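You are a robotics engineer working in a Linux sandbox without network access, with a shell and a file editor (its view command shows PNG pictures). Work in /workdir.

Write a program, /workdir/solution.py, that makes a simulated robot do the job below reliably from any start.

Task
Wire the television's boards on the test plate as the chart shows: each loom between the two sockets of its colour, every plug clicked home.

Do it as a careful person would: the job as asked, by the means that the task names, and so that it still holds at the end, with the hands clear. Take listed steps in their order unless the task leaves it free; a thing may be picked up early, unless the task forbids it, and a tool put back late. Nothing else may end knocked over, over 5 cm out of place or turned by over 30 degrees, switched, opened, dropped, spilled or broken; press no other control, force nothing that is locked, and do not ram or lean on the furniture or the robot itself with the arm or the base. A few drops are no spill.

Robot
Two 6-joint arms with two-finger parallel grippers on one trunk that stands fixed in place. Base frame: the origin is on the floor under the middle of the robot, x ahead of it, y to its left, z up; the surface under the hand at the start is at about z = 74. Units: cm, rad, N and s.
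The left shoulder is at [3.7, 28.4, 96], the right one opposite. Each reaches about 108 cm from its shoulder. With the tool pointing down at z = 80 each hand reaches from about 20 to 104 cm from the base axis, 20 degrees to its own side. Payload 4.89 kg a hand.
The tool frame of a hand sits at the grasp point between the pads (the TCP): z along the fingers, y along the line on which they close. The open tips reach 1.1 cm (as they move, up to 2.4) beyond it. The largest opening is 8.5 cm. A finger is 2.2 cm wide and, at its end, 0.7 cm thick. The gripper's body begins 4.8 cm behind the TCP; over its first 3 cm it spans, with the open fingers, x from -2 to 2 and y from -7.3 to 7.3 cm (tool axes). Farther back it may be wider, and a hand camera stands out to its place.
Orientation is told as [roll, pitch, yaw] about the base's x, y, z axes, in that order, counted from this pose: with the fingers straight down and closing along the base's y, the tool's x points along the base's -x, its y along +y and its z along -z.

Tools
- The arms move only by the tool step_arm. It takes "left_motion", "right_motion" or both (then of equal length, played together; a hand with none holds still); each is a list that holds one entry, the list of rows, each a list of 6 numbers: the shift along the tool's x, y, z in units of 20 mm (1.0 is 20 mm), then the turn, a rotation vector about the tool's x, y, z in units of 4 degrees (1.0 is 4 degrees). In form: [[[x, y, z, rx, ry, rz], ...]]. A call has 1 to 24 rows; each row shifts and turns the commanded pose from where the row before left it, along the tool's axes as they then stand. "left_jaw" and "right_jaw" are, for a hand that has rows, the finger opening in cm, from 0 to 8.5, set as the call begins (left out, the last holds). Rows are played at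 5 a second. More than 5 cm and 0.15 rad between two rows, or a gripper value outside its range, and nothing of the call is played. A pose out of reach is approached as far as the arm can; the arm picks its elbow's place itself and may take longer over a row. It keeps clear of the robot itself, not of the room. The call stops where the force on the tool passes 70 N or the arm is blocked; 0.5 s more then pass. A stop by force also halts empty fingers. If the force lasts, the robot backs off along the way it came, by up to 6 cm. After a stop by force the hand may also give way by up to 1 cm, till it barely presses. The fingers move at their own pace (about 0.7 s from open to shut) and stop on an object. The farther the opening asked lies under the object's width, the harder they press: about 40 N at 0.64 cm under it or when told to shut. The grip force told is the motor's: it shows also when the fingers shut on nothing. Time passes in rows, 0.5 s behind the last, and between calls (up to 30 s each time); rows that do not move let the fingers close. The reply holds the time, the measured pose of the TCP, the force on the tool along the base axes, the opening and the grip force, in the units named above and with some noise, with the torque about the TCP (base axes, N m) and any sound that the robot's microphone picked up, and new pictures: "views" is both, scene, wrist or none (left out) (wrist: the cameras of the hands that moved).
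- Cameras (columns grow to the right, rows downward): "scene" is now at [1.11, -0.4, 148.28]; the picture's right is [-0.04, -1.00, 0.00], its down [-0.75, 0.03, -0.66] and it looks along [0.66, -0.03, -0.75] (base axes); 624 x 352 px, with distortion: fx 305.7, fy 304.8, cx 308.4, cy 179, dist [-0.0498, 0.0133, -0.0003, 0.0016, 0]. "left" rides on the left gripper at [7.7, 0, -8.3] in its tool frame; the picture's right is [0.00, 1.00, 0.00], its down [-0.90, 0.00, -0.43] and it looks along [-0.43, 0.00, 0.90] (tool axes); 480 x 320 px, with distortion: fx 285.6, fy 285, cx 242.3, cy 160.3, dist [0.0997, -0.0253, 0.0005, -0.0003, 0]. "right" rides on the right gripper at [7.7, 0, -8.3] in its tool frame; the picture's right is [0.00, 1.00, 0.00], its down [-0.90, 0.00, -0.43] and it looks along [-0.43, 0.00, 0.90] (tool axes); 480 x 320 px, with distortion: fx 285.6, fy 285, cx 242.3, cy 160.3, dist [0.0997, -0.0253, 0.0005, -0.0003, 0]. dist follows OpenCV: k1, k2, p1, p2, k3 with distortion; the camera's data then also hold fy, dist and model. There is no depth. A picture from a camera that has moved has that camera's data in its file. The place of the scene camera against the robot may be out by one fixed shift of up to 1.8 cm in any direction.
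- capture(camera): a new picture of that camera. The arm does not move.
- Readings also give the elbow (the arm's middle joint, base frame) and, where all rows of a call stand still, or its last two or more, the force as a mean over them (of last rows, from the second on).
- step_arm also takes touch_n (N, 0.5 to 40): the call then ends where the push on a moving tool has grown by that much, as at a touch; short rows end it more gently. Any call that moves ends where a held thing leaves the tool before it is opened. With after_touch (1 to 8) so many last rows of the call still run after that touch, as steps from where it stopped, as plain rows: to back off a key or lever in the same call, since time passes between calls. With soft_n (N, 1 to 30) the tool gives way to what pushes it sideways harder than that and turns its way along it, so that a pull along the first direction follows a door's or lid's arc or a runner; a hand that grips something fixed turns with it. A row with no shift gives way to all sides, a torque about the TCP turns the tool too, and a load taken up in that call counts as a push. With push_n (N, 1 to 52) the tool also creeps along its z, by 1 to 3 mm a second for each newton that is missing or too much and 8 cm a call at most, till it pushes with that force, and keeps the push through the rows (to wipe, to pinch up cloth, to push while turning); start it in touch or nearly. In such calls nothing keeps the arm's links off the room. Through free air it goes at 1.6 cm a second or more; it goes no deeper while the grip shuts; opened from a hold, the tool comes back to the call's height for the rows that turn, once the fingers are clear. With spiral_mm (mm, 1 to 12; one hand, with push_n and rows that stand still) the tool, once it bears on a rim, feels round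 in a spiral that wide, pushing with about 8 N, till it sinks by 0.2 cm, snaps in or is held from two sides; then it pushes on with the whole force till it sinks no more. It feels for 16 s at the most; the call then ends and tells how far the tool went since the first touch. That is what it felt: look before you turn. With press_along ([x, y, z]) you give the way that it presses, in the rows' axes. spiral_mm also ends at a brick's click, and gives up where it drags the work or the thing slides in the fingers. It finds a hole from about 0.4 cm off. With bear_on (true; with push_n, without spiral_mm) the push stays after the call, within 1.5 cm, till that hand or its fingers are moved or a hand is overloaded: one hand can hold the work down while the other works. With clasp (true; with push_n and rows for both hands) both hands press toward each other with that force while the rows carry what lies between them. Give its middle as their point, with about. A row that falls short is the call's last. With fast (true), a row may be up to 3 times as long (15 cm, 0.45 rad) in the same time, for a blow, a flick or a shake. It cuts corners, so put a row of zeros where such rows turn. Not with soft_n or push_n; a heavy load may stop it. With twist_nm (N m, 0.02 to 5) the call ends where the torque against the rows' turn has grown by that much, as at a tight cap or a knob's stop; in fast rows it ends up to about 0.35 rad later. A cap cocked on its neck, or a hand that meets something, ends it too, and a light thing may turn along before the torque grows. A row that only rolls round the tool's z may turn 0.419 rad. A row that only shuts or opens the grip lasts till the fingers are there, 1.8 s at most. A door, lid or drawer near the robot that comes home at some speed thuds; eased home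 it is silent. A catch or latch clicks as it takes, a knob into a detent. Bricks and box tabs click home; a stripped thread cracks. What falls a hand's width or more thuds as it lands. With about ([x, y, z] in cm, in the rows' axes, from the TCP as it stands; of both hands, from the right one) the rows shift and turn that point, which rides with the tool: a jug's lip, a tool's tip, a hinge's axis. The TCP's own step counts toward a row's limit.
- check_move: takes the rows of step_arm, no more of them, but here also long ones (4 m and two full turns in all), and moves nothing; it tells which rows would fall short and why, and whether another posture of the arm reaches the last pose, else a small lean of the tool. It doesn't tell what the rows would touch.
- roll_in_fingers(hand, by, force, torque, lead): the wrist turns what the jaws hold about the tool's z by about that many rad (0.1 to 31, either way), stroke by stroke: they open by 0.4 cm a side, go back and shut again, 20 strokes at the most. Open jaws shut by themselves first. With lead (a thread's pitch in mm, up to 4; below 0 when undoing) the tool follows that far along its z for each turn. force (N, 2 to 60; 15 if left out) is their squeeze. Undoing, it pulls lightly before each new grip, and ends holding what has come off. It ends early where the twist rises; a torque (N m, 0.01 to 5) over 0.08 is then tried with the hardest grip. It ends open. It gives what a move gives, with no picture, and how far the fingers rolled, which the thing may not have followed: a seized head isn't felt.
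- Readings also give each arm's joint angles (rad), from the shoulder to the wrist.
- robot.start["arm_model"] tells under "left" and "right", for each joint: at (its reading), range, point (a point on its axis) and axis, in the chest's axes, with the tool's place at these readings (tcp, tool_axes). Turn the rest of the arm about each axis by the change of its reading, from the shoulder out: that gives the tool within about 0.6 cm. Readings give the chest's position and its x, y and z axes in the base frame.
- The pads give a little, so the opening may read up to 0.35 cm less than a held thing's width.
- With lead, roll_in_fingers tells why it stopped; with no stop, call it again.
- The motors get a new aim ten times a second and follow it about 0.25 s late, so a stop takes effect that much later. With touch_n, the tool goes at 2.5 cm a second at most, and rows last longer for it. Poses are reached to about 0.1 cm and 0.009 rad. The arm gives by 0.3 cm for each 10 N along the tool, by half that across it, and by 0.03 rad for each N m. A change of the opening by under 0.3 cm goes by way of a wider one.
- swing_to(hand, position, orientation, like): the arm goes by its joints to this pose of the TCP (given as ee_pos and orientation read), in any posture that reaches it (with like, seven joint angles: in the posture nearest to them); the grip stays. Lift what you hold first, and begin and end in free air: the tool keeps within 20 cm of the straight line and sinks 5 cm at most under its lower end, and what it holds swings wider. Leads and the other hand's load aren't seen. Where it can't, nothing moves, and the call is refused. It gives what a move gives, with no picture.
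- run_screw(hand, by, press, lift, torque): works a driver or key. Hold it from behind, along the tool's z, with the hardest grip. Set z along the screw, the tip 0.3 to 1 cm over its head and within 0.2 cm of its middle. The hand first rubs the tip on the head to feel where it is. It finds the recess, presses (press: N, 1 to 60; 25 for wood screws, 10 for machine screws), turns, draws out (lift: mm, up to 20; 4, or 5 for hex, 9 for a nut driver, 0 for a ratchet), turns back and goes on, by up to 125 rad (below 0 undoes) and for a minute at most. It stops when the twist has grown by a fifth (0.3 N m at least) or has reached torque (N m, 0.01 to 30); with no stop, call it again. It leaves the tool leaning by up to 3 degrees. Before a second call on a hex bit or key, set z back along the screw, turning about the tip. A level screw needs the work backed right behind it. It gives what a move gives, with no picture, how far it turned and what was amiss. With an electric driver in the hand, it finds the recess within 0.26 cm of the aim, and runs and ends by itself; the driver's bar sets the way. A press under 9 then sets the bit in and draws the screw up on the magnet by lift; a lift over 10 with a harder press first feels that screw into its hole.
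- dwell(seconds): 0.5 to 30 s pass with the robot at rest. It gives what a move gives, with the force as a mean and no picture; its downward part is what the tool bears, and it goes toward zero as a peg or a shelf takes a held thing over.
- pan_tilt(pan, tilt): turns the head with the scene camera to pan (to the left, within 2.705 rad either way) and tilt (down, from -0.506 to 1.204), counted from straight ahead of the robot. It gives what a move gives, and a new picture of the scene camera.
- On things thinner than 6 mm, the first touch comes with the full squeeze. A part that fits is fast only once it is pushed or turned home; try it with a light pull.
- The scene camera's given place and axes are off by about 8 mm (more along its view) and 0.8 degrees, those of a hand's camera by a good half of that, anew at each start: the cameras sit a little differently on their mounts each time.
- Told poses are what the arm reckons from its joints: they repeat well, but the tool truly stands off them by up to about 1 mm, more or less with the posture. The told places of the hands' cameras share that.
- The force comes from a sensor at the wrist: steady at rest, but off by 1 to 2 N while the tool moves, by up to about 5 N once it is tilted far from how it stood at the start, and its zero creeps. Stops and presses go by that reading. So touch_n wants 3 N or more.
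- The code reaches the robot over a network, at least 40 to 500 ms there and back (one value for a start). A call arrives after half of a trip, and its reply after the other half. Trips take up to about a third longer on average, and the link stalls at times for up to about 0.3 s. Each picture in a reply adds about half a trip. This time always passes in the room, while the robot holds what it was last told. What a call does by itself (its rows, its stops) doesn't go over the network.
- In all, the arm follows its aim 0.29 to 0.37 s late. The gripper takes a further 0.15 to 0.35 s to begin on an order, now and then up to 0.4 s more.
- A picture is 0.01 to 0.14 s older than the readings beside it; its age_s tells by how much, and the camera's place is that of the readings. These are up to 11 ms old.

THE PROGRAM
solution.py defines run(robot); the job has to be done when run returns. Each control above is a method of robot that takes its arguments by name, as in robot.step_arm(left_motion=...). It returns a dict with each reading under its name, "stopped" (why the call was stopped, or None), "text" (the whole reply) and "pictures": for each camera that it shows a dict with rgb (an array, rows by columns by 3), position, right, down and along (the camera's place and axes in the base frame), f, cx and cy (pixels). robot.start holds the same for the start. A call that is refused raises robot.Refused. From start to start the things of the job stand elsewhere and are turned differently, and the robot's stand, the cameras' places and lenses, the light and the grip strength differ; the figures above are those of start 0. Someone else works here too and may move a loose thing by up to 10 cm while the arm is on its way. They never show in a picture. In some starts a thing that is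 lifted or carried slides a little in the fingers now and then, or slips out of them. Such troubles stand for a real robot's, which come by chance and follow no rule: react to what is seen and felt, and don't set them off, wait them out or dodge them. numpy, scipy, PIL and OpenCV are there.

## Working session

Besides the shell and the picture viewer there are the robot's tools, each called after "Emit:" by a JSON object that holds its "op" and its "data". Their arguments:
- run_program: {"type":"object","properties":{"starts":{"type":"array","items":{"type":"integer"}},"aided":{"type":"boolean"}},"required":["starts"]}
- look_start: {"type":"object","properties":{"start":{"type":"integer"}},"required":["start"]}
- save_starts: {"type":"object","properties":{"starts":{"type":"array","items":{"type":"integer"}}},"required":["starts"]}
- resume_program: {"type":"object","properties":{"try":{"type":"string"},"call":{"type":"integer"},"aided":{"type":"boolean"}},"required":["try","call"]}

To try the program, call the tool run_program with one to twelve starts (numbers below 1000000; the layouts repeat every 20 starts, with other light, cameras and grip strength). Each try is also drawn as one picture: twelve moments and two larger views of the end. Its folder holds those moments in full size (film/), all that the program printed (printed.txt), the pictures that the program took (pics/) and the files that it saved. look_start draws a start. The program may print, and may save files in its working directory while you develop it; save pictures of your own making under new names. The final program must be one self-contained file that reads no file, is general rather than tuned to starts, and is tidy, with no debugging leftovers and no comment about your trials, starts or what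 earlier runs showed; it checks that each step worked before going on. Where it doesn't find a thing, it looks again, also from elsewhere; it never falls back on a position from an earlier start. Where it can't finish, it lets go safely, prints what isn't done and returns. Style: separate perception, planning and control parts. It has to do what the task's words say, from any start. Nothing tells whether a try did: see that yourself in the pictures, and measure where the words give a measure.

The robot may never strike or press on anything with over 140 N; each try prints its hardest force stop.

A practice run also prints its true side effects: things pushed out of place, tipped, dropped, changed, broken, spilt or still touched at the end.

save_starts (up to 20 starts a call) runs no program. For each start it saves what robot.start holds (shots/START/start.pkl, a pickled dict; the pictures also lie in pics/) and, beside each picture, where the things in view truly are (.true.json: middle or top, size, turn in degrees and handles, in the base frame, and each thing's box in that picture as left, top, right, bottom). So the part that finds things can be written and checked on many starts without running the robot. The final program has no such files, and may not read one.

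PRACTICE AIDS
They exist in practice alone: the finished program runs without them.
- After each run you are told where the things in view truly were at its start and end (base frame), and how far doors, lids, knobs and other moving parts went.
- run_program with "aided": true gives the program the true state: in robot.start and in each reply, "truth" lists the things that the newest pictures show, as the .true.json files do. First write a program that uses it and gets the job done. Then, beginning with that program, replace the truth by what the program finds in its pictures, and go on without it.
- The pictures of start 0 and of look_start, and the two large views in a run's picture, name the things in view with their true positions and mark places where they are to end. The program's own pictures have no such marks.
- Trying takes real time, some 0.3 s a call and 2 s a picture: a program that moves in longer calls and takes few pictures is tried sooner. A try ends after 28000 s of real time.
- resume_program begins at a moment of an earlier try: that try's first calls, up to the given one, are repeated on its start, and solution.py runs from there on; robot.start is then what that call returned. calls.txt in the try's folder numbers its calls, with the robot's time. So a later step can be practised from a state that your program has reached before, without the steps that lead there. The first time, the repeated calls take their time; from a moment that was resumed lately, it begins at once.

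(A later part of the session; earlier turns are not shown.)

Emit:
{"op": "run_program", "data": {"starts": [280,282,283,285,287,288,290,292,294,296,298,299], "aided": false}}

```text
start 280: the program ran to its end; ended at 592 s after 334 calls; force stops 0; side effects: none; picture: runs/093_start280/film.png
truly, at the start (base frame, cm): red loom middle [61.7, 23.3, 74.3]; red plug middle [61.9, 14.7, 74.5], turned -59.0 degrees; red plug middle [66.3, 16.0, 74.5], turned -121.0 degrees; yellow loom middle [75.0, 21.7, 74.3]; yellow plug middle [74.2, 13.1, 74.5], turned 69.0 degrees; yellow plug middle [78.7, 13.9, 74.5], turned 116.0 degrees; blue loom middle [70.9, -42.6, 74.3]; blue plug middle [68.6, -34.3, 74.5], turned 84.0 degrees; blue plug middle [73.2, -34.3, 74.5], turned 102.0 degrees; green loom middle [60.2, -30.0, 75.0]; green plug middle [53.9, -24.5, 74.5], turned 149.0 degrees; green plug middle [57.7, -21.9, 74.5], turned 164.0 degrees; orange loom middle [86.3, -47.6, 74.3]; orange plug middle [82.0, -40.2, 74.5], turned 26.0 degrees; orange plug middle [86.4, -39.0, 74.5], turned -101.0 degrees; wiring chart middle [101.7, -21.3, 87.3], turned -91.0 degrees
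truly, at the end (base frame, cm): red loom middle [66.4, -7.8, 85.3]; red plug middle [66.0, -3.0, 77.2], turned -179.0 degrees; red plug middle [66.0, -11.5, 77.2], turned -179.0 degrees; yellow loom middle [78.3, 1.6, 84.6]; yellow plug middle [74.7, -3.0, 77.2], turned -178.0 degrees; yellow plug middle [82.9, 3.0, 77.2], turned -179.0 degrees; blue loom middle [74.3, -11.9, 84.5]; blue plug middle [78.5, -11.5, 77.2], turned 180.0 degrees; blue plug middle [71.0, -16.5, 77.3], turned -179.0 degrees; green loom middle [72.5, -21.5, 84.7]; green plug middle [66.0, -21.5, 77.3], turned 180.0 degrees; green plug middle [79.0, -20.0, 77.2], turned 180.0 degrees; orange loom middle [73.6, -28.6, 84.8]; orange plug middle [68.5, -26.8, 77.2], turned 179.0 degrees; orange plug middle [78.0, -27.0, 77.2], turned 179.0 degrees
All five looms are wired.

start 282: the program ran to its end; ended at 558 s after 309 calls; force stops 0; side effects: none; picture: runs/093_start282/film.png
truly, at the start (base frame, cm): red loom middle [53.5, 41.5, 74.3]; red plug middle [55.5, 33.1, 74.5], turned -47.0 degrees; red plug middle [59.5, 35.4, 74.5], turned -109.0 degrees; yellow loom middle [77.6, 41.1, 74.3]; yellow plug middle [73.3, 33.7, 74.5], turned 44.0 degrees; yellow plug middle [77.8, 32.6, 74.5], turned 92.0 degrees; blue loom middle [72.9, -21.6, 74.3]; blue plug middle [71.1, -13.2, 74.5], turned 80.0 degrees; blue plug middle [75.7, -13.4, 74.5], turned 99.0 degrees; green loom middle [52.3, -18.6, 74.3]; green plug middle [51.9, -10.0, 74.5], turned -85.0 degrees; green plug middle [56.4, -11.1, 74.5], turned -117.0 degrees; orange loom middle [85.2, -26.0, 74.3]; orange plug middle [81.7, -18.1, 74.5], turned 20.0 degrees; orange plug middle [86.3, -17.5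, 74.5], turned -107.0 degrees
truly, at the end (base frame, cm): red loom middle [66.4, 12.2, 85.3]; red plug middle [66.0, 17.0, 77.2], turned -180.0 degrees; red plug middle [66.0, 8.5, 77.2], turned -179.0 degrees; yellow loom middle [78.2, 21.7, 84.6]; yellow plug middle [74.7, 17.0, 77.3], turned -179.0 degrees; yellow plug middle [82.9, 23.0, 77.3], turned -180.0 degrees; blue loom middle [74.0, 8.0, 84.5]; blue plug middle [78.5, 8.5, 77.3], turned -180.0 degrees; blue plug middle [71.0, 3.5, 77.3], turned -180.0 degrees; green loom middle [72.9, -2.3, 84.6]; green plug middle [66.0, -1.5, 77.2], turned -180.0 degrees; green plug middle [79.0, 0.0, 77.2], turned 179.0 degrees; orange loom middle [73.4, -8.5, 84.9]; orange plug middle [68.5, -6.8, 77.2], turned -179.0 degrees; orange plug middle [77.9, -7.0, 77.3], turned 180.0 degrees
blue: the right arm was stopped: what it held has slipped
All five looms are wired.

start 283: the program ran to its end; ended at 582 s after 344 calls; force stops 0; side effects: none; picture: runs/093_start283/film.png
truly, at the start (base frame, cm): red loom middle [58.5, 35.0, 74.3]; red plug middle [55.3, 27.0, 74.5], turned -82.0 degrees; red plug middle [59.8, 26.5, 74.5], turned -145.0 degrees; yellow loom middle [76.2, 41.4, 74.3]; yellow plug middle [72.5, 33.7, 74.5], turned 48.0 degrees; yellow plug middle [77.0, 32.9, 74.5], turned 96.0 degrees; blue loom middle [68.7, -27.5, 74.3]; blue plug middle [66.0, -19.4, 74.5], turned 86.0 degrees; blue plug middle [70.6, -19.1, 74.5], turned 105.0 degrees; green loom middle [55.1, -15.6, 74.3]; green plug middle [51.7, -7.8, 74.5], turned -63.0 degrees; green plug middle [56.3, -7.1, 74.5], turned -95.0 degrees; orange loom middle [92.4, -29.6, 74.3]; orange plug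 middle [86.7, -23.2, 74.5], turned 37.0 degrees; orange plug middle [90.8, -21.2, 74.5], turned -90.0 degrees
truly, at the end (base frame, cm): red loom middle [66.5, 7.3, 85.4]; red plug middle [66.0, 12.0, 77.2], turned -179.0 degrees; red plug middle [66.0, 3.5, 77.3], turned 179.0 degrees; yellow loom middle [78.3, 16.5, 84.6]; yellow plug middle [74.7, 12.0, 77.2], turned 179.0 degrees; yellow plug middle [82.9, 18.0, 77.2], turned -180.0 degrees; blue loom middle [74.2, 3.2, 84.4]; blue plug middle [78.5, 3.5, 77.2], turned -180.0 degrees; blue plug middle [71.0, -1.5, 77.2], turned -180.0 degrees; green loom middle [72.9, -7.3, 84.6]; green plug middle [66.0, -6.5, 77.2], turned 180.0 degrees; green plug middle [79.0, -5.0, 77.3], turned 179.0 degrees; orange loom middle [73.5, -13.6, 84.9]; orange plug middle [68.5, -11.8, 77.2], turned -180.0 degrees; orange plug middle [78.0, -12.0, 77.3], turned 179.0 degrees
All five looms are wired.

start 285: the program ran to its end; ended at 534 s after 311 calls; force stops 0; side effects: none; picture: runs/093_start285/film.png
truly, at the start (base frame, cm): red loom middle [54.1, 38.7, 74.3]; red plug middle [50.5, 30.9, 74.5], turned -85.0 degrees; red plug middle [55.0, 30.2, 74.5], turned -148.0 degrees; yellow loom middle [62.1, 34.5, 74.3]; yellow plug middle [59.1, 26.5, 74.5], turned 53.0 degrees; yellow plug middle [63.7, 26.1, 74.5], turned 101.0 degrees; blue loom middle [61.9, -29.6, 74.3]; blue plug middle [60.3, -21.2, 74.5], turned 79.0 degrees; blue plug middle [64.9, -21.5, 74.5], turned 97.0 degrees; green loom middle [47.3, -23.6, 74.3]; green plug middle [40.5, -18.4, 74.5], turned -35.0 degrees; green plug middle [44.1, -15.6, 74.5], turned -66.0 degrees; orange loom middle [75.7, -26.3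, 74.3]; orange plug middle [73.6, -18.0, 74.5], turned 9.0 degrees; orange plug middle [78.2, -18.1, 74.5], turned -118.0 degrees; wiring chart middle [89.0, 10.8, 87.3], turned -88.0 degrees
truly, at the end (base frame, cm): red loom middle [56.3, 7.3, 85.4]; red plug middle [56.0, 12.0, 77.2], turned 180.0 degrees; red plug middle [56.0, 3.5, 77.3], turned -179.0 degrees; yellow loom middle [68.2, 16.7, 84.5]; yellow plug middle [64.7, 12.0, 77.3], turned 179.0 degrees; yellow plug middle [72.9, 18.0, 77.2], turned -179.0 degrees; blue loom middle [64.2, 3.1, 84.5]; blue plug middle [68.5, 3.5, 77.2], turned -179.0 degrees; blue plug middle [61.0, -1.5, 77.2], turned -180.0 degrees; green loom middle [62.9, -7.2, 84.7]; green plug middle [56.0, -6.5, 77.2], turned -180.0 degrees; green plug middle [69.0, -5.0, 77.2], turned 179.0 degrees; orange loom middle [63.5, -13.5, 84.9]; orange plug middle [58.5, -11.8, 77.2], turned -179.0 degrees; orange plug middle [68.0, -12.0, 77.2], turned -179.0 degrees; screen cloth middle [75.9, 57.8, 75.3], its own corners [[64.1, 47.4, 74.1], [85.2, 47.4, 74.1], [86.9, 67.1, 74.4], [65.1, 67.6, 74.2]], 43% lying open
green: the right arm was stopped: what it held has slipped
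All five looms are wired.

start 287: the program ran to its end; ended at 670 s after 335 calls; force stops 0; side effects: none; picture: runs/093_start287/film.png
truly, at the start (base frame, cm): red loom middle [62.4, 31.9, 74.3]; red plug middle [61.9, 23.4, 74.5], turned -63.0 degrees; red plug middle [66.4, 24.4, 74.5], turned -126.0 degrees; yellow loom middle [80.8, 31.2, 74.3]; yellow plug middle [76.4, 23.9, 74.5], turned 43.0 degrees; yellow plug middle [80.8, 22.6, 74.5], turned 91.0 degrees; blue loom middle [80.0, -35.5, 74.3]; blue plug middle [75.3, -28.4, 74.5], turned 102.0 degrees; blue plug middle [79.6, -26.9, 74.5], turned 120.0 degrees; green loom middle [63.5, -21.9, 74.3]; green plug middle [57.5, -15.8, 74.5], turned -43.0 degrees; green plug middle [61.5, -13.6, 74.5], turned -75.0 degrees; orange loom middle [91.9, -33.6, 74.3]; orange plug middle [92.6, -25.0, 74.5], turned -9.0 degrees; orange plug middle [96.9, -26.6, 74.5], turned -136.0 degrees
truly, at the end (base frame, cm): red loom middle [71.3, 2.2, 85.4]; red plug middle [71.0, 7.0, 77.3], turned -179.0 degrees; red plug middle [71.0, -1.5, 77.2], turned 179.0 degrees; yellow loom middle [83.2, 11.5, 84.6]; yellow plug middle [79.7, 7.0, 77.2], turned -179.0 degrees; yellow plug middle [87.9, 13.0, 77.3], turned 179.0 degrees; blue loom middle [79.1, -2.0, 84.5]; blue plug middle [83.5, -1.5, 77.3], turned -180.0 degrees; blue plug middle [76.0, -6.5, 77.3], turned -179.0 degrees; green loom middle [77.8, -12.2, 84.7]; green plug middle [71.0, -11.5, 77.2], turned 179.0 degrees; green plug middle [84.0, -10.0, 77.3], turned -180.0 degrees; orange loom middle [78.5, -18.4, 84.9]; orange plug middle [73.5, -16.8, 77.2], turned -180.0 degrees; orange plug middle [83.0, -17.0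, 77.3], turned 179.0 degrees
All five looms are wired.

start 288: the program ran to its end; ended at 659 s after 352 calls; force stops 0; side effects: none; picture: runs/093_start288/film.png
truly, at the start (base frame, cm): red loom middle [41.2, 37.2, 74.3]; red plug middle [42.2, 28.6, 74.5], turned -53.0 degrees; red plug middle [46.5, 30.4, 74.5], turned -116.0 degrees; yellow loom middle [68.8, 37.4, 74.3]; yellow plug middle [63.3, 30.8, 74.5], turned 34.0 degrees; yellow plug middle [67.5, 28.9, 74.5], turned 82.0 degrees; blue loom middle [57.3, -29.9, 74.3]; blue plug middle [57.1, -21.3, 74.5], turned 69.0 degrees; blue plug middle [61.5, -22.5, 74.5], turned 88.0 degrees; green loom middle [34.6, -22.2, 74.3]; green plug middle [36.5, -13.8, 74.5], turned -99.0 degrees; green plug middle [40.5, -16.0, 74.5], turned -131.0 degrees; orange loom middle [70.9, -28.4, 74.3]; orange plug middle [66.5, -21.0, 74.5], turned 27.0 degrees; orange plug middle [70.9, -19.8, 74.5], turned -100.0 degrees; wiring chart middle [85.1, 14.2, 87.3], turned -96.0 degrees
truly, at the end (base frame, cm): red loom middle [51.6, 7.2, 85.3]; red plug middle [51.0, 12.0, 77.2], turned -179.0 degrees; red plug middle [51.0, 3.5, 77.3], turned -179.0 degrees; yellow loom middle [63.3, 16.4, 84.6]; yellow plug middle [59.7, 12.0, 77.3], turned -179.0 degrees; yellow plug middle [67.9, 18.0, 77.3], turned -180.0 degrees; blue loom middle [59.2, 3.2, 84.4]; blue plug middle [63.5, 3.5, 77.3], turned 179.0 degrees; blue plug middle [56.0, -1.5, 77.3], turned -179.0 degrees; green loom middle [57.9, -7.4, 84.6]; green plug middle [51.0, -6.5, 77.3], turned -179.0 degrees; green plug middle [64.0, -5.0, 77.3], turned 180.0 degrees; orange loom middle [58.5, -13.6, 84.9]; orange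 plug middle [53.5, -11.8, 77.2], turned 178.0 degrees; orange plug middle [63.0, -12.0, 77.3], turned 179.0 degrees; screen cloth middle [70.9, 57.8, 75.3], its own corners [[59.1, 47.4, 74.1], [80.2, 47.4, 74.1], [81.9, 67.1, 74.4], [60.1, 67.6, 74.2]], 43% lying open
red: the second plug is no longer where it was
All five looms are wired.

start 290: the program ran to its end; ended at 555 s after 315 calls; force stops 0; side effects: none; picture: runs/093_start290/film.png
truly, at the start (base frame, cm): red loom middle [44.7, 17.5, 74.3]; red plug middle [47.1, 9.2, 74.5], turned -44.0 degrees; red plug middle [51.0, 11.6, 74.5], turned -107.0 degrees; yellow loom middle [86.9, 29.9, 74.3]; yellow plug middle [83.3, 22.1, 74.5], turned 49.0 degrees; yellow plug middle [87.8, 21.3, 74.5], turned 97.0 degrees; blue loom middle [67.2, -34.2, 74.3]; blue plug middle [66.6, -25.6, 74.5], turned 72.0 degrees; blue plug middle [71.1, -26.5, 74.5], turned 91.0 degrees; green loom middle [48.1, -27.8, 74.3]; green plug middle [50.2, -19.5, 74.5], turned -101.0 degrees; green plug middle [54.2, -21.8, 74.5], turned -133.0 degrees; orange loom middle [74.3, -33.1, 74.3]; orange plug middle [76.2, -24.8, 74.5], turned -17.0 degrees; orange plug middle [80.3, -26.9, 74.5], turned -144.0 degrees
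truly, at the end (base frame, cm): red loom middle [61.2, 2.2, 85.4]; red plug middle [61.0, 7.0, 77.2], turned -179.0 degrees; red plug middle [61.0, -1.5, 77.3], turned -179.0 degrees; yellow loom middle [73.4, 11.2, 84.7]; yellow plug middle [69.7, 7.0, 77.3], turned -180.0 degrees; yellow plug middle [77.9, 13.0, 77.2], turned -179.0 degrees; blue loom middle [69.2, -1.9, 84.4]; blue plug middle [73.5, -1.5, 77.2], turned -180.0 degrees; blue plug middle [66.0, -6.5, 77.2], turned -179.0 degrees; green loom middle [68.0, -12.3, 84.6]; green plug middle [61.0, -11.5, 77.3], turned -179.0 degrees; green plug middle [74.0, -10.0, 77.2], turned 180.0 degrees; orange loom middle [68.5, -18.7, 84.8]; orange plug middle [63.5, -16.8, 77.2], turned -179.0 degrees; orange plug middle [73.0, -17.0, 77.3], turned 180.0 degrees
green: the right arm was stopped: what it held has slipped
All five looms are wired.

start 292: the program ran to its end; ended at 492 s after 293 calls; force stops 0; side effects: none; picture: runs/093_start292/film.png
truly, at the start (base frame, cm): red loom middle [57.5, 41.3, 74.3]; red plug middle [54.2, 33.3, 74.5], turned -83.0 degrees; red plug middle [58.8, 32.8, 74.5], turned -146.0 degrees; yellow loom middle [81.6, 41.7, 74.3]; yellow plug middle [80.2, 33.2, 74.5], turned 64.0 degrees; yellow plug middle [84.8, 33.7, 74.5], turned 112.0 degrees; blue loom middle [67.2, -27.1, 74.3]; blue plug middle [65.0, -18.8, 74.5], turned 83.0 degrees; blue plug middle [69.6, -18.9, 74.5], turned 102.0 degrees; green loom middle [53.5, -25.7, 74.3]; green plug middle [55.5, -17.4, 74.5], turned -100.0 degrees; green plug middle [59.5, -19.6, 74.5], turned -132.0 degrees; orange loom middle [78.4, -26.9, 74.3]; orange plug middle [77.4, -18.4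, 74.5], turned 3.0 degrees; orange plug middle [81.9, -19.1, 74.5], turned -124.0 degrees
truly, at the end (base frame, cm): red loom middle [61.2, 12.3, 85.4]; red plug middle [61.0, 17.0, 77.3], turned -180.0 degrees; red plug middle [61.0, 8.5, 77.2], turned -179.0 degrees; yellow loom middle [73.3, 21.4, 84.6]; yellow plug middle [69.7, 17.0, 77.2], turned -179.0 degrees; yellow plug middle [77.9, 23.0, 77.3], turned -179.0 degrees; blue loom middle [69.2, 8.0, 84.5]; blue plug middle [73.5, 8.5, 77.3], turned 179.0 degrees; blue plug middle [66.0, 3.5, 77.2], turned -179.0 degrees; green loom middle [67.9, -2.3, 84.6]; green plug middle [61.0, -1.5, 77.3], turned 180.0 degrees; green plug middle [74.0, 0.0, 77.3], turned 178.0 degrees; orange loom middle [68.6, -8.6, 84.8]; orange plug middle [63.5, -6.8, 77.2], turned 180.0 degrees; orange plug middle [73.0, -7.0, 77.3], turned 180.0 degrees
All five looms are wired.

start 294: the program ran to its end; ended at 563 s after 330 calls; force stops 0; side effects: none; picture: runs/093_start294/film.png
truly, at the start (base frame, cm): red loom middle [54.6, 28.1, 74.3]; red plug middle [55.6, 19.6, 74.5], turned -54.0 degrees; red plug middle [59.9, 21.3, 74.5], turned -116.0 degrees; yellow loom middle [69.2, 27.3, 74.3]; yellow plug middle [70.7, 18.8, 74.5], turned 84.0 degrees; yellow plug middle [74.9, 20.8, 74.5], turned 132.0 degrees; blue loom middle [75.0, -36.6, 74.3]; blue plug middle [71.9, -28.6, 74.5], turned 89.0 degrees; blue plug middle [76.5, -28.1, 74.5], turned 107.0 degrees; green loom middle [54.8, -36.9, 74.3]; green plug middle [51.9, -28.8, 74.5], turned -67.0 degrees; green plug middle [56.5, -28.5, 74.5], turned -99.0 degrees; orange loom middle [83.4, -40.7, 74.3]; orange plug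 middle [78.5, -33.6, 74.5], turned 30.0 degrees; orange plug middle [82.9, -32.1, 74.5], turned -97.0 degrees; wiring chart middle [96.0, -12.0, 87.3], turned -91.0 degrees
truly, at the end (base frame, cm): red loom middle [61.5, -2.7, 85.3]; red plug middle [61.0, 2.0, 77.2], turned -179.0 degrees; red plug middle [61.0, -6.5, 77.2], turned -180.0 degrees; yellow loom middle [73.1, 6.6, 84.6]; yellow plug middle [69.7, 2.0, 77.3], turned -180.0 degrees; yellow plug middle [77.9, 8.0, 77.3], turned 179.0 degrees; blue loom middle [69.1, -7.1, 84.6]; blue plug middle [73.5, -6.5, 77.3], turned 180.0 degrees; blue plug middle [66.0, -11.5, 77.2], turned -179.0 degrees; green loom middle [67.9, -17.2, 84.6]; green plug middle [61.0, -16.5, 77.3], turned -180.0 degrees; green plug middle [74.0, -15.0, 77.3], turned 179.0 degrees; orange loom middle [68.6, -23.6, 84.9]; orange plug middle [63.5, -21.8, 77.2], turned 180.0 degrees; orange plug middle [73.0, -22.0, 77.2], turned 179.0 degrees
All five looms are wired.

start 296: the program ran to its end; ended at 496 s after 293 calls; force stops 0; side effects: none; picture: runs/093_start296/film.png
truly, at the start (base frame, cm): red loom middle [63.1, 30.7, 74.3]; red plug middle [64.4, 22.2, 74.5], turned -51.0 degrees; red plug middle [68.6, 24.1, 74.5], turned -114.0 degrees; yellow loom middle [85.3, 30.1, 74.3]; yellow plug middle [82.3, 22.0, 74.5], turned 54.0 degrees; yellow plug middle [86.9, 21.6, 74.5], turned 101.0 degrees; blue loom middle [74.9, -31.5, 74.3]; blue plug middle [72.5, -23.3, 74.5], turned 84.0 degrees; blue plug middle [77.2, -23.2, 74.5], turned 103.0 degrees; green loom middle [67.3, -33.4, 74.3]; green plug middle [62.4, -26.4, 74.5], turned -53.0 degrees; green plug middle [66.8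, -24.9, 74.5], turned -84.0 degrees; orange loom middle [81.3, -38.0, 74.3]; orange plug middle [79.1, -29.7, 74.5], turned 11.0 degrees; orange plug middle [83.7, -29.7, 74.5], turned -116.0 degrees
truly, at the end (base frame, cm): red loom middle [66.3, 2.3, 85.4]; red plug middle [66.0, 7.0, 77.2], turned -180.0 degrees; red plug middle [66.0, -1.5, 77.3], turned -180.0 degrees; yellow loom middle [78.3, 11.5, 84.6]; yellow plug middle [74.7, 7.0, 77.2], turned 180.0 degrees; yellow plug middle [82.9, 13.0, 77.2], turned -180.0 degrees; blue loom middle [74.3, -2.1, 84.5]; blue plug middle [78.5, -1.5, 77.2], turned 179.0 degrees; blue plug middle [71.0, -6.5, 77.2], turned -180.0 degrees; green loom middle [73.0, -12.3, 84.6]; green plug middle [66.1, -11.5, 77.3], turned -179.0 degrees; green plug middle [79.0, -10.0, 77.2], turned 179.0 degrees; orange loom middle [73.6, -18.7, 84.8]; orange plug middle [68.5, -16.8, 77.3], turned -180.0 degrees; orange plug middle [78.0, -17.0, 77.2], turned 179.0 degrees
All five looms are wired.

start 298: the program ran to its end; ended at 652 s after 365 calls; force stops 0; side effects: none; picture: runs/093_start298/film.png
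truly, at the start (base frame, cm): red loom middle [57.3, 38.0, 74.3]; red plug middle [53.5, 30.3, 74.5], turned 65.0 degrees; red plug middle [57.2, 29.8, 74.5], turned -58.0 degrees; yellow loom middle [67.6, 36.1, 74.3]; yellow plug middle [69.6, 28.2, 74.5], turned -79.0 degrees; yellow plug middle [74.0, 29.7, 74.5], turned 129.0 degrees; blue loom middle [70.5, -32.4, 74.4]; blue plug middle [70.1, -23.9, 74.6], turned 76.0 degrees; blue plug middle [73.0, -24.5, 74.5], turned 76.0 degrees; green loom middle [64.8, -28.6, 74.5]; green plug middle [58.0, -22.9, 74.5], turned 54.0 degrees; green plug middle [62.1, -20.8, 74.5], turned 34.0 degrees; orange loom middle [84.1, -26.7, 74.3]; orange plug middle [78.0, -20.7, 74.5], turned 41.0 degrees; orange plug middle [81.9, -18.4, 74.5], turned -86.0 degrees
truly, at the end (base frame, cm): red loom middle [61.3, 7.3, 85.4]; red plug middle [61.0, 12.0, 77.3], turned -180.0 degrees; red plug middle [61.0, 3.5, 77.2], turned -180.0 degrees; yellow loom middle [73.3, 16.5, 84.6]; yellow plug middle [69.7, 12.0, 77.2], turned -179.0 degrees; yellow plug middle [77.9, 18.0, 77.3], turned -179.0 degrees; blue loom middle [69.2, 3.0, 84.5]; blue plug middle [73.5, 3.5, 77.3], turned 179.0 degrees; blue plug middle [66.0, -1.5, 77.2], turned -179.0 degrees; green loom middle [67.9, -7.1, 84.7]; green plug middle [61.0, -6.5, 77.2], turned 178.0 degrees; green plug middle [74.0, -5.0, 77.3], turned 180.0 degrees; orange loom middle [68.7, -13.6, 84.8]; orange plug middle [63.5, -11.8, 77.3], turned 179.0 degrees; orange plug middle [73.0, -12.0, 77.3], turned 180.0 degrees
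All five looms are wired.

start 299: the program ran to its end; ended at 576 s after 328 calls; force stops 0; side effects: none; picture: runs/093_start299/film.png
truly, at the start (base frame, cm): red loom middle [58.8, 42.5, 74.3]; red plug middle [53.1, 36.1, 74.5], turned -102.0 degrees; red plug middle [57.2, 34.1, 74.5], turned -165.0 degrees; yellow loom middle [72.0, 44.7, 74.3]; yellow plug middle [66.2, 38.4, 74.5], turned 32.0 degrees; yellow plug middle [70.3, 36.3, 74.5], turned 80.0 degrees; blue loom middle [64.9, -25.0, 74.3]; blue plug middle [63.0, -16.6, 74.5], turned 81.0 degrees; blue plug middle [67.6, -16.9, 74.5], turned 99.0 degrees; green loom middle [52.9, -22.1, 74.3]; green plug middle [47.5, -15.5, 74.5], turned -47.0 degrees; green plug middle [51.7, -13.6, 74.5], turned -79.0 degrees; orange loom middle [86.8, -18.7, 74.3]; orange plug middle [82.2, -11.5, 74.5], turned 28.0 degrees; orange plug middle [86.6, -10.2, 74.5], turned -99.0 degrees; wiring chart middle [87.9, 17.4, 87.3], turned -93.0 degrees
truly, at the end (base frame, cm): red loom middle [56.2, 12.3, 85.4]; red plug middle [56.0, 17.0, 77.3], turned -179.0 degrees; red plug middle [56.0, 8.5, 77.2], turned -179.0 degrees; yellow loom middle [68.1, 21.3, 84.7]; yellow plug middle [64.7, 17.0, 77.3], turned -179.0 degrees; yellow plug middle [72.8, 23.0, 77.3], turned 180.0 degrees; blue loom middle [64.2, 7.9, 84.5]; blue plug middle [68.5, 8.5, 77.3], turned -180.0 degrees; blue plug middle [61.0, 3.5, 77.3], turned -180.0 degrees; green loom middle [62.9, -2.2, 84.6]; green plug middle [56.0, -1.5, 77.3], turned 178.0 degrees; green plug middle [69.0, 0.0, 77.2], turned -180.0 degrees; orange loom middle [63.5, -8.5, 84.9]; orange plug middle [58.5, -6.8, 77.2],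 turned 179.0 degrees; orange plug middle [68.0, -7.0, 77.2], turned 179.0 degrees; screen cloth middle [75.9, 62.8, 75.3], its own corners [[64.1, 52.4, 74.1], [85.2, 52.4, 74.1], [86.9, 72.1, 74.4], [65.1, 72.6, 74.2]], 43% lying open
All five looms are wired.
```

```bash
cd /workdir && cmp solution.py final_v11.py && cmp solution.py runs/093_start290/solution.py && echo "solution.py is the tested file"; grep -n -i -E "open\(|truth|pickle|debug|trial|imwrite|TODO|swing_to" solution.py; cat runs/093_*/printed.txt | sort | uniq -c
```

```text
solution.py is the tested file
     12 All five looms are wired.
      1 blue: the right arm was stopped: what it held has slipped
      2 green: the right arm was stopped: what it held has slipped
      1 red: the second plug is no longer where it was
```

View /workdir/runs/093_start290/film.png

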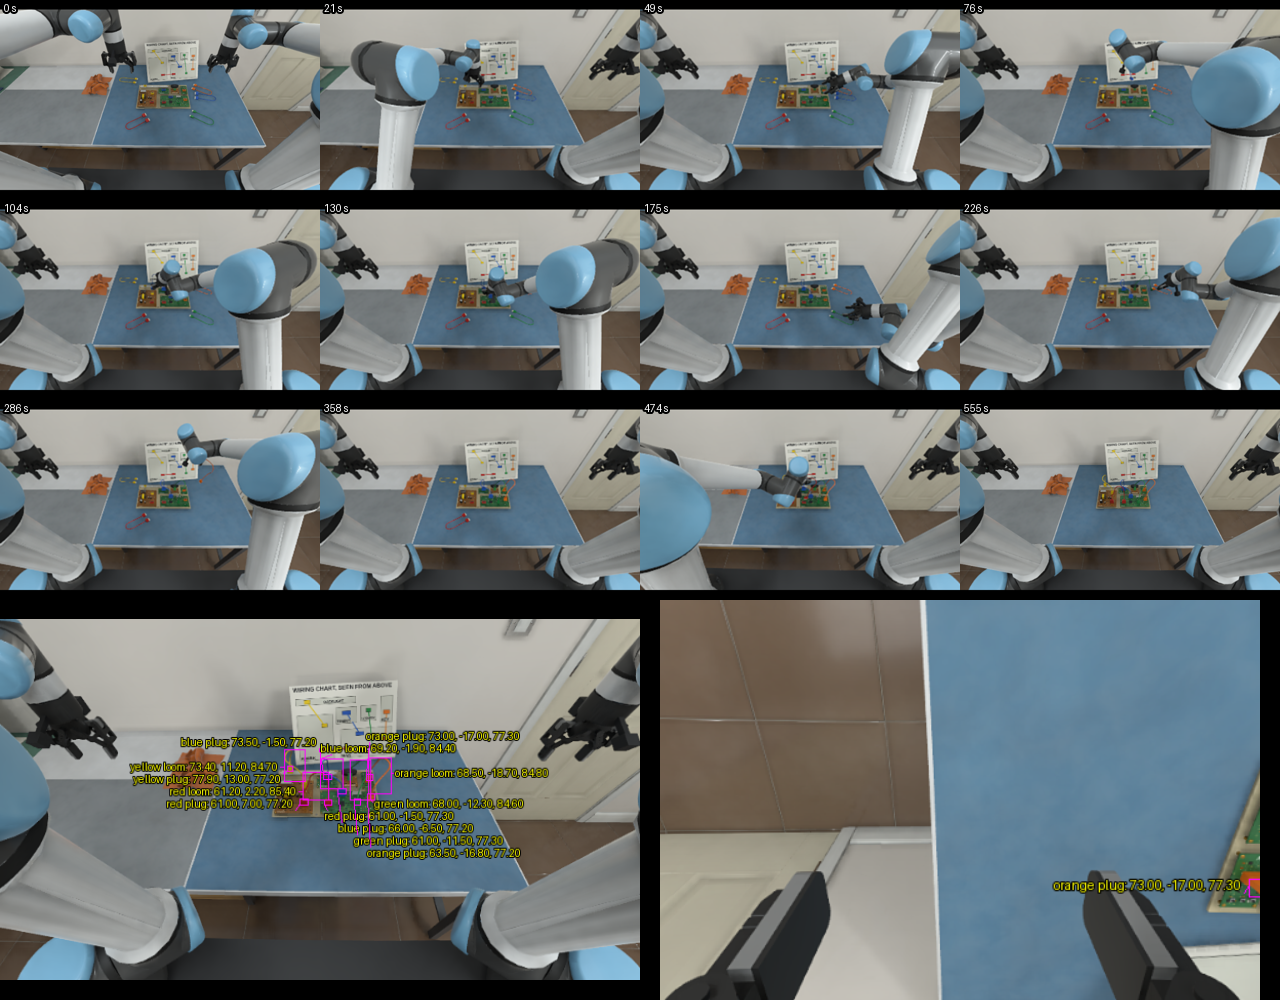

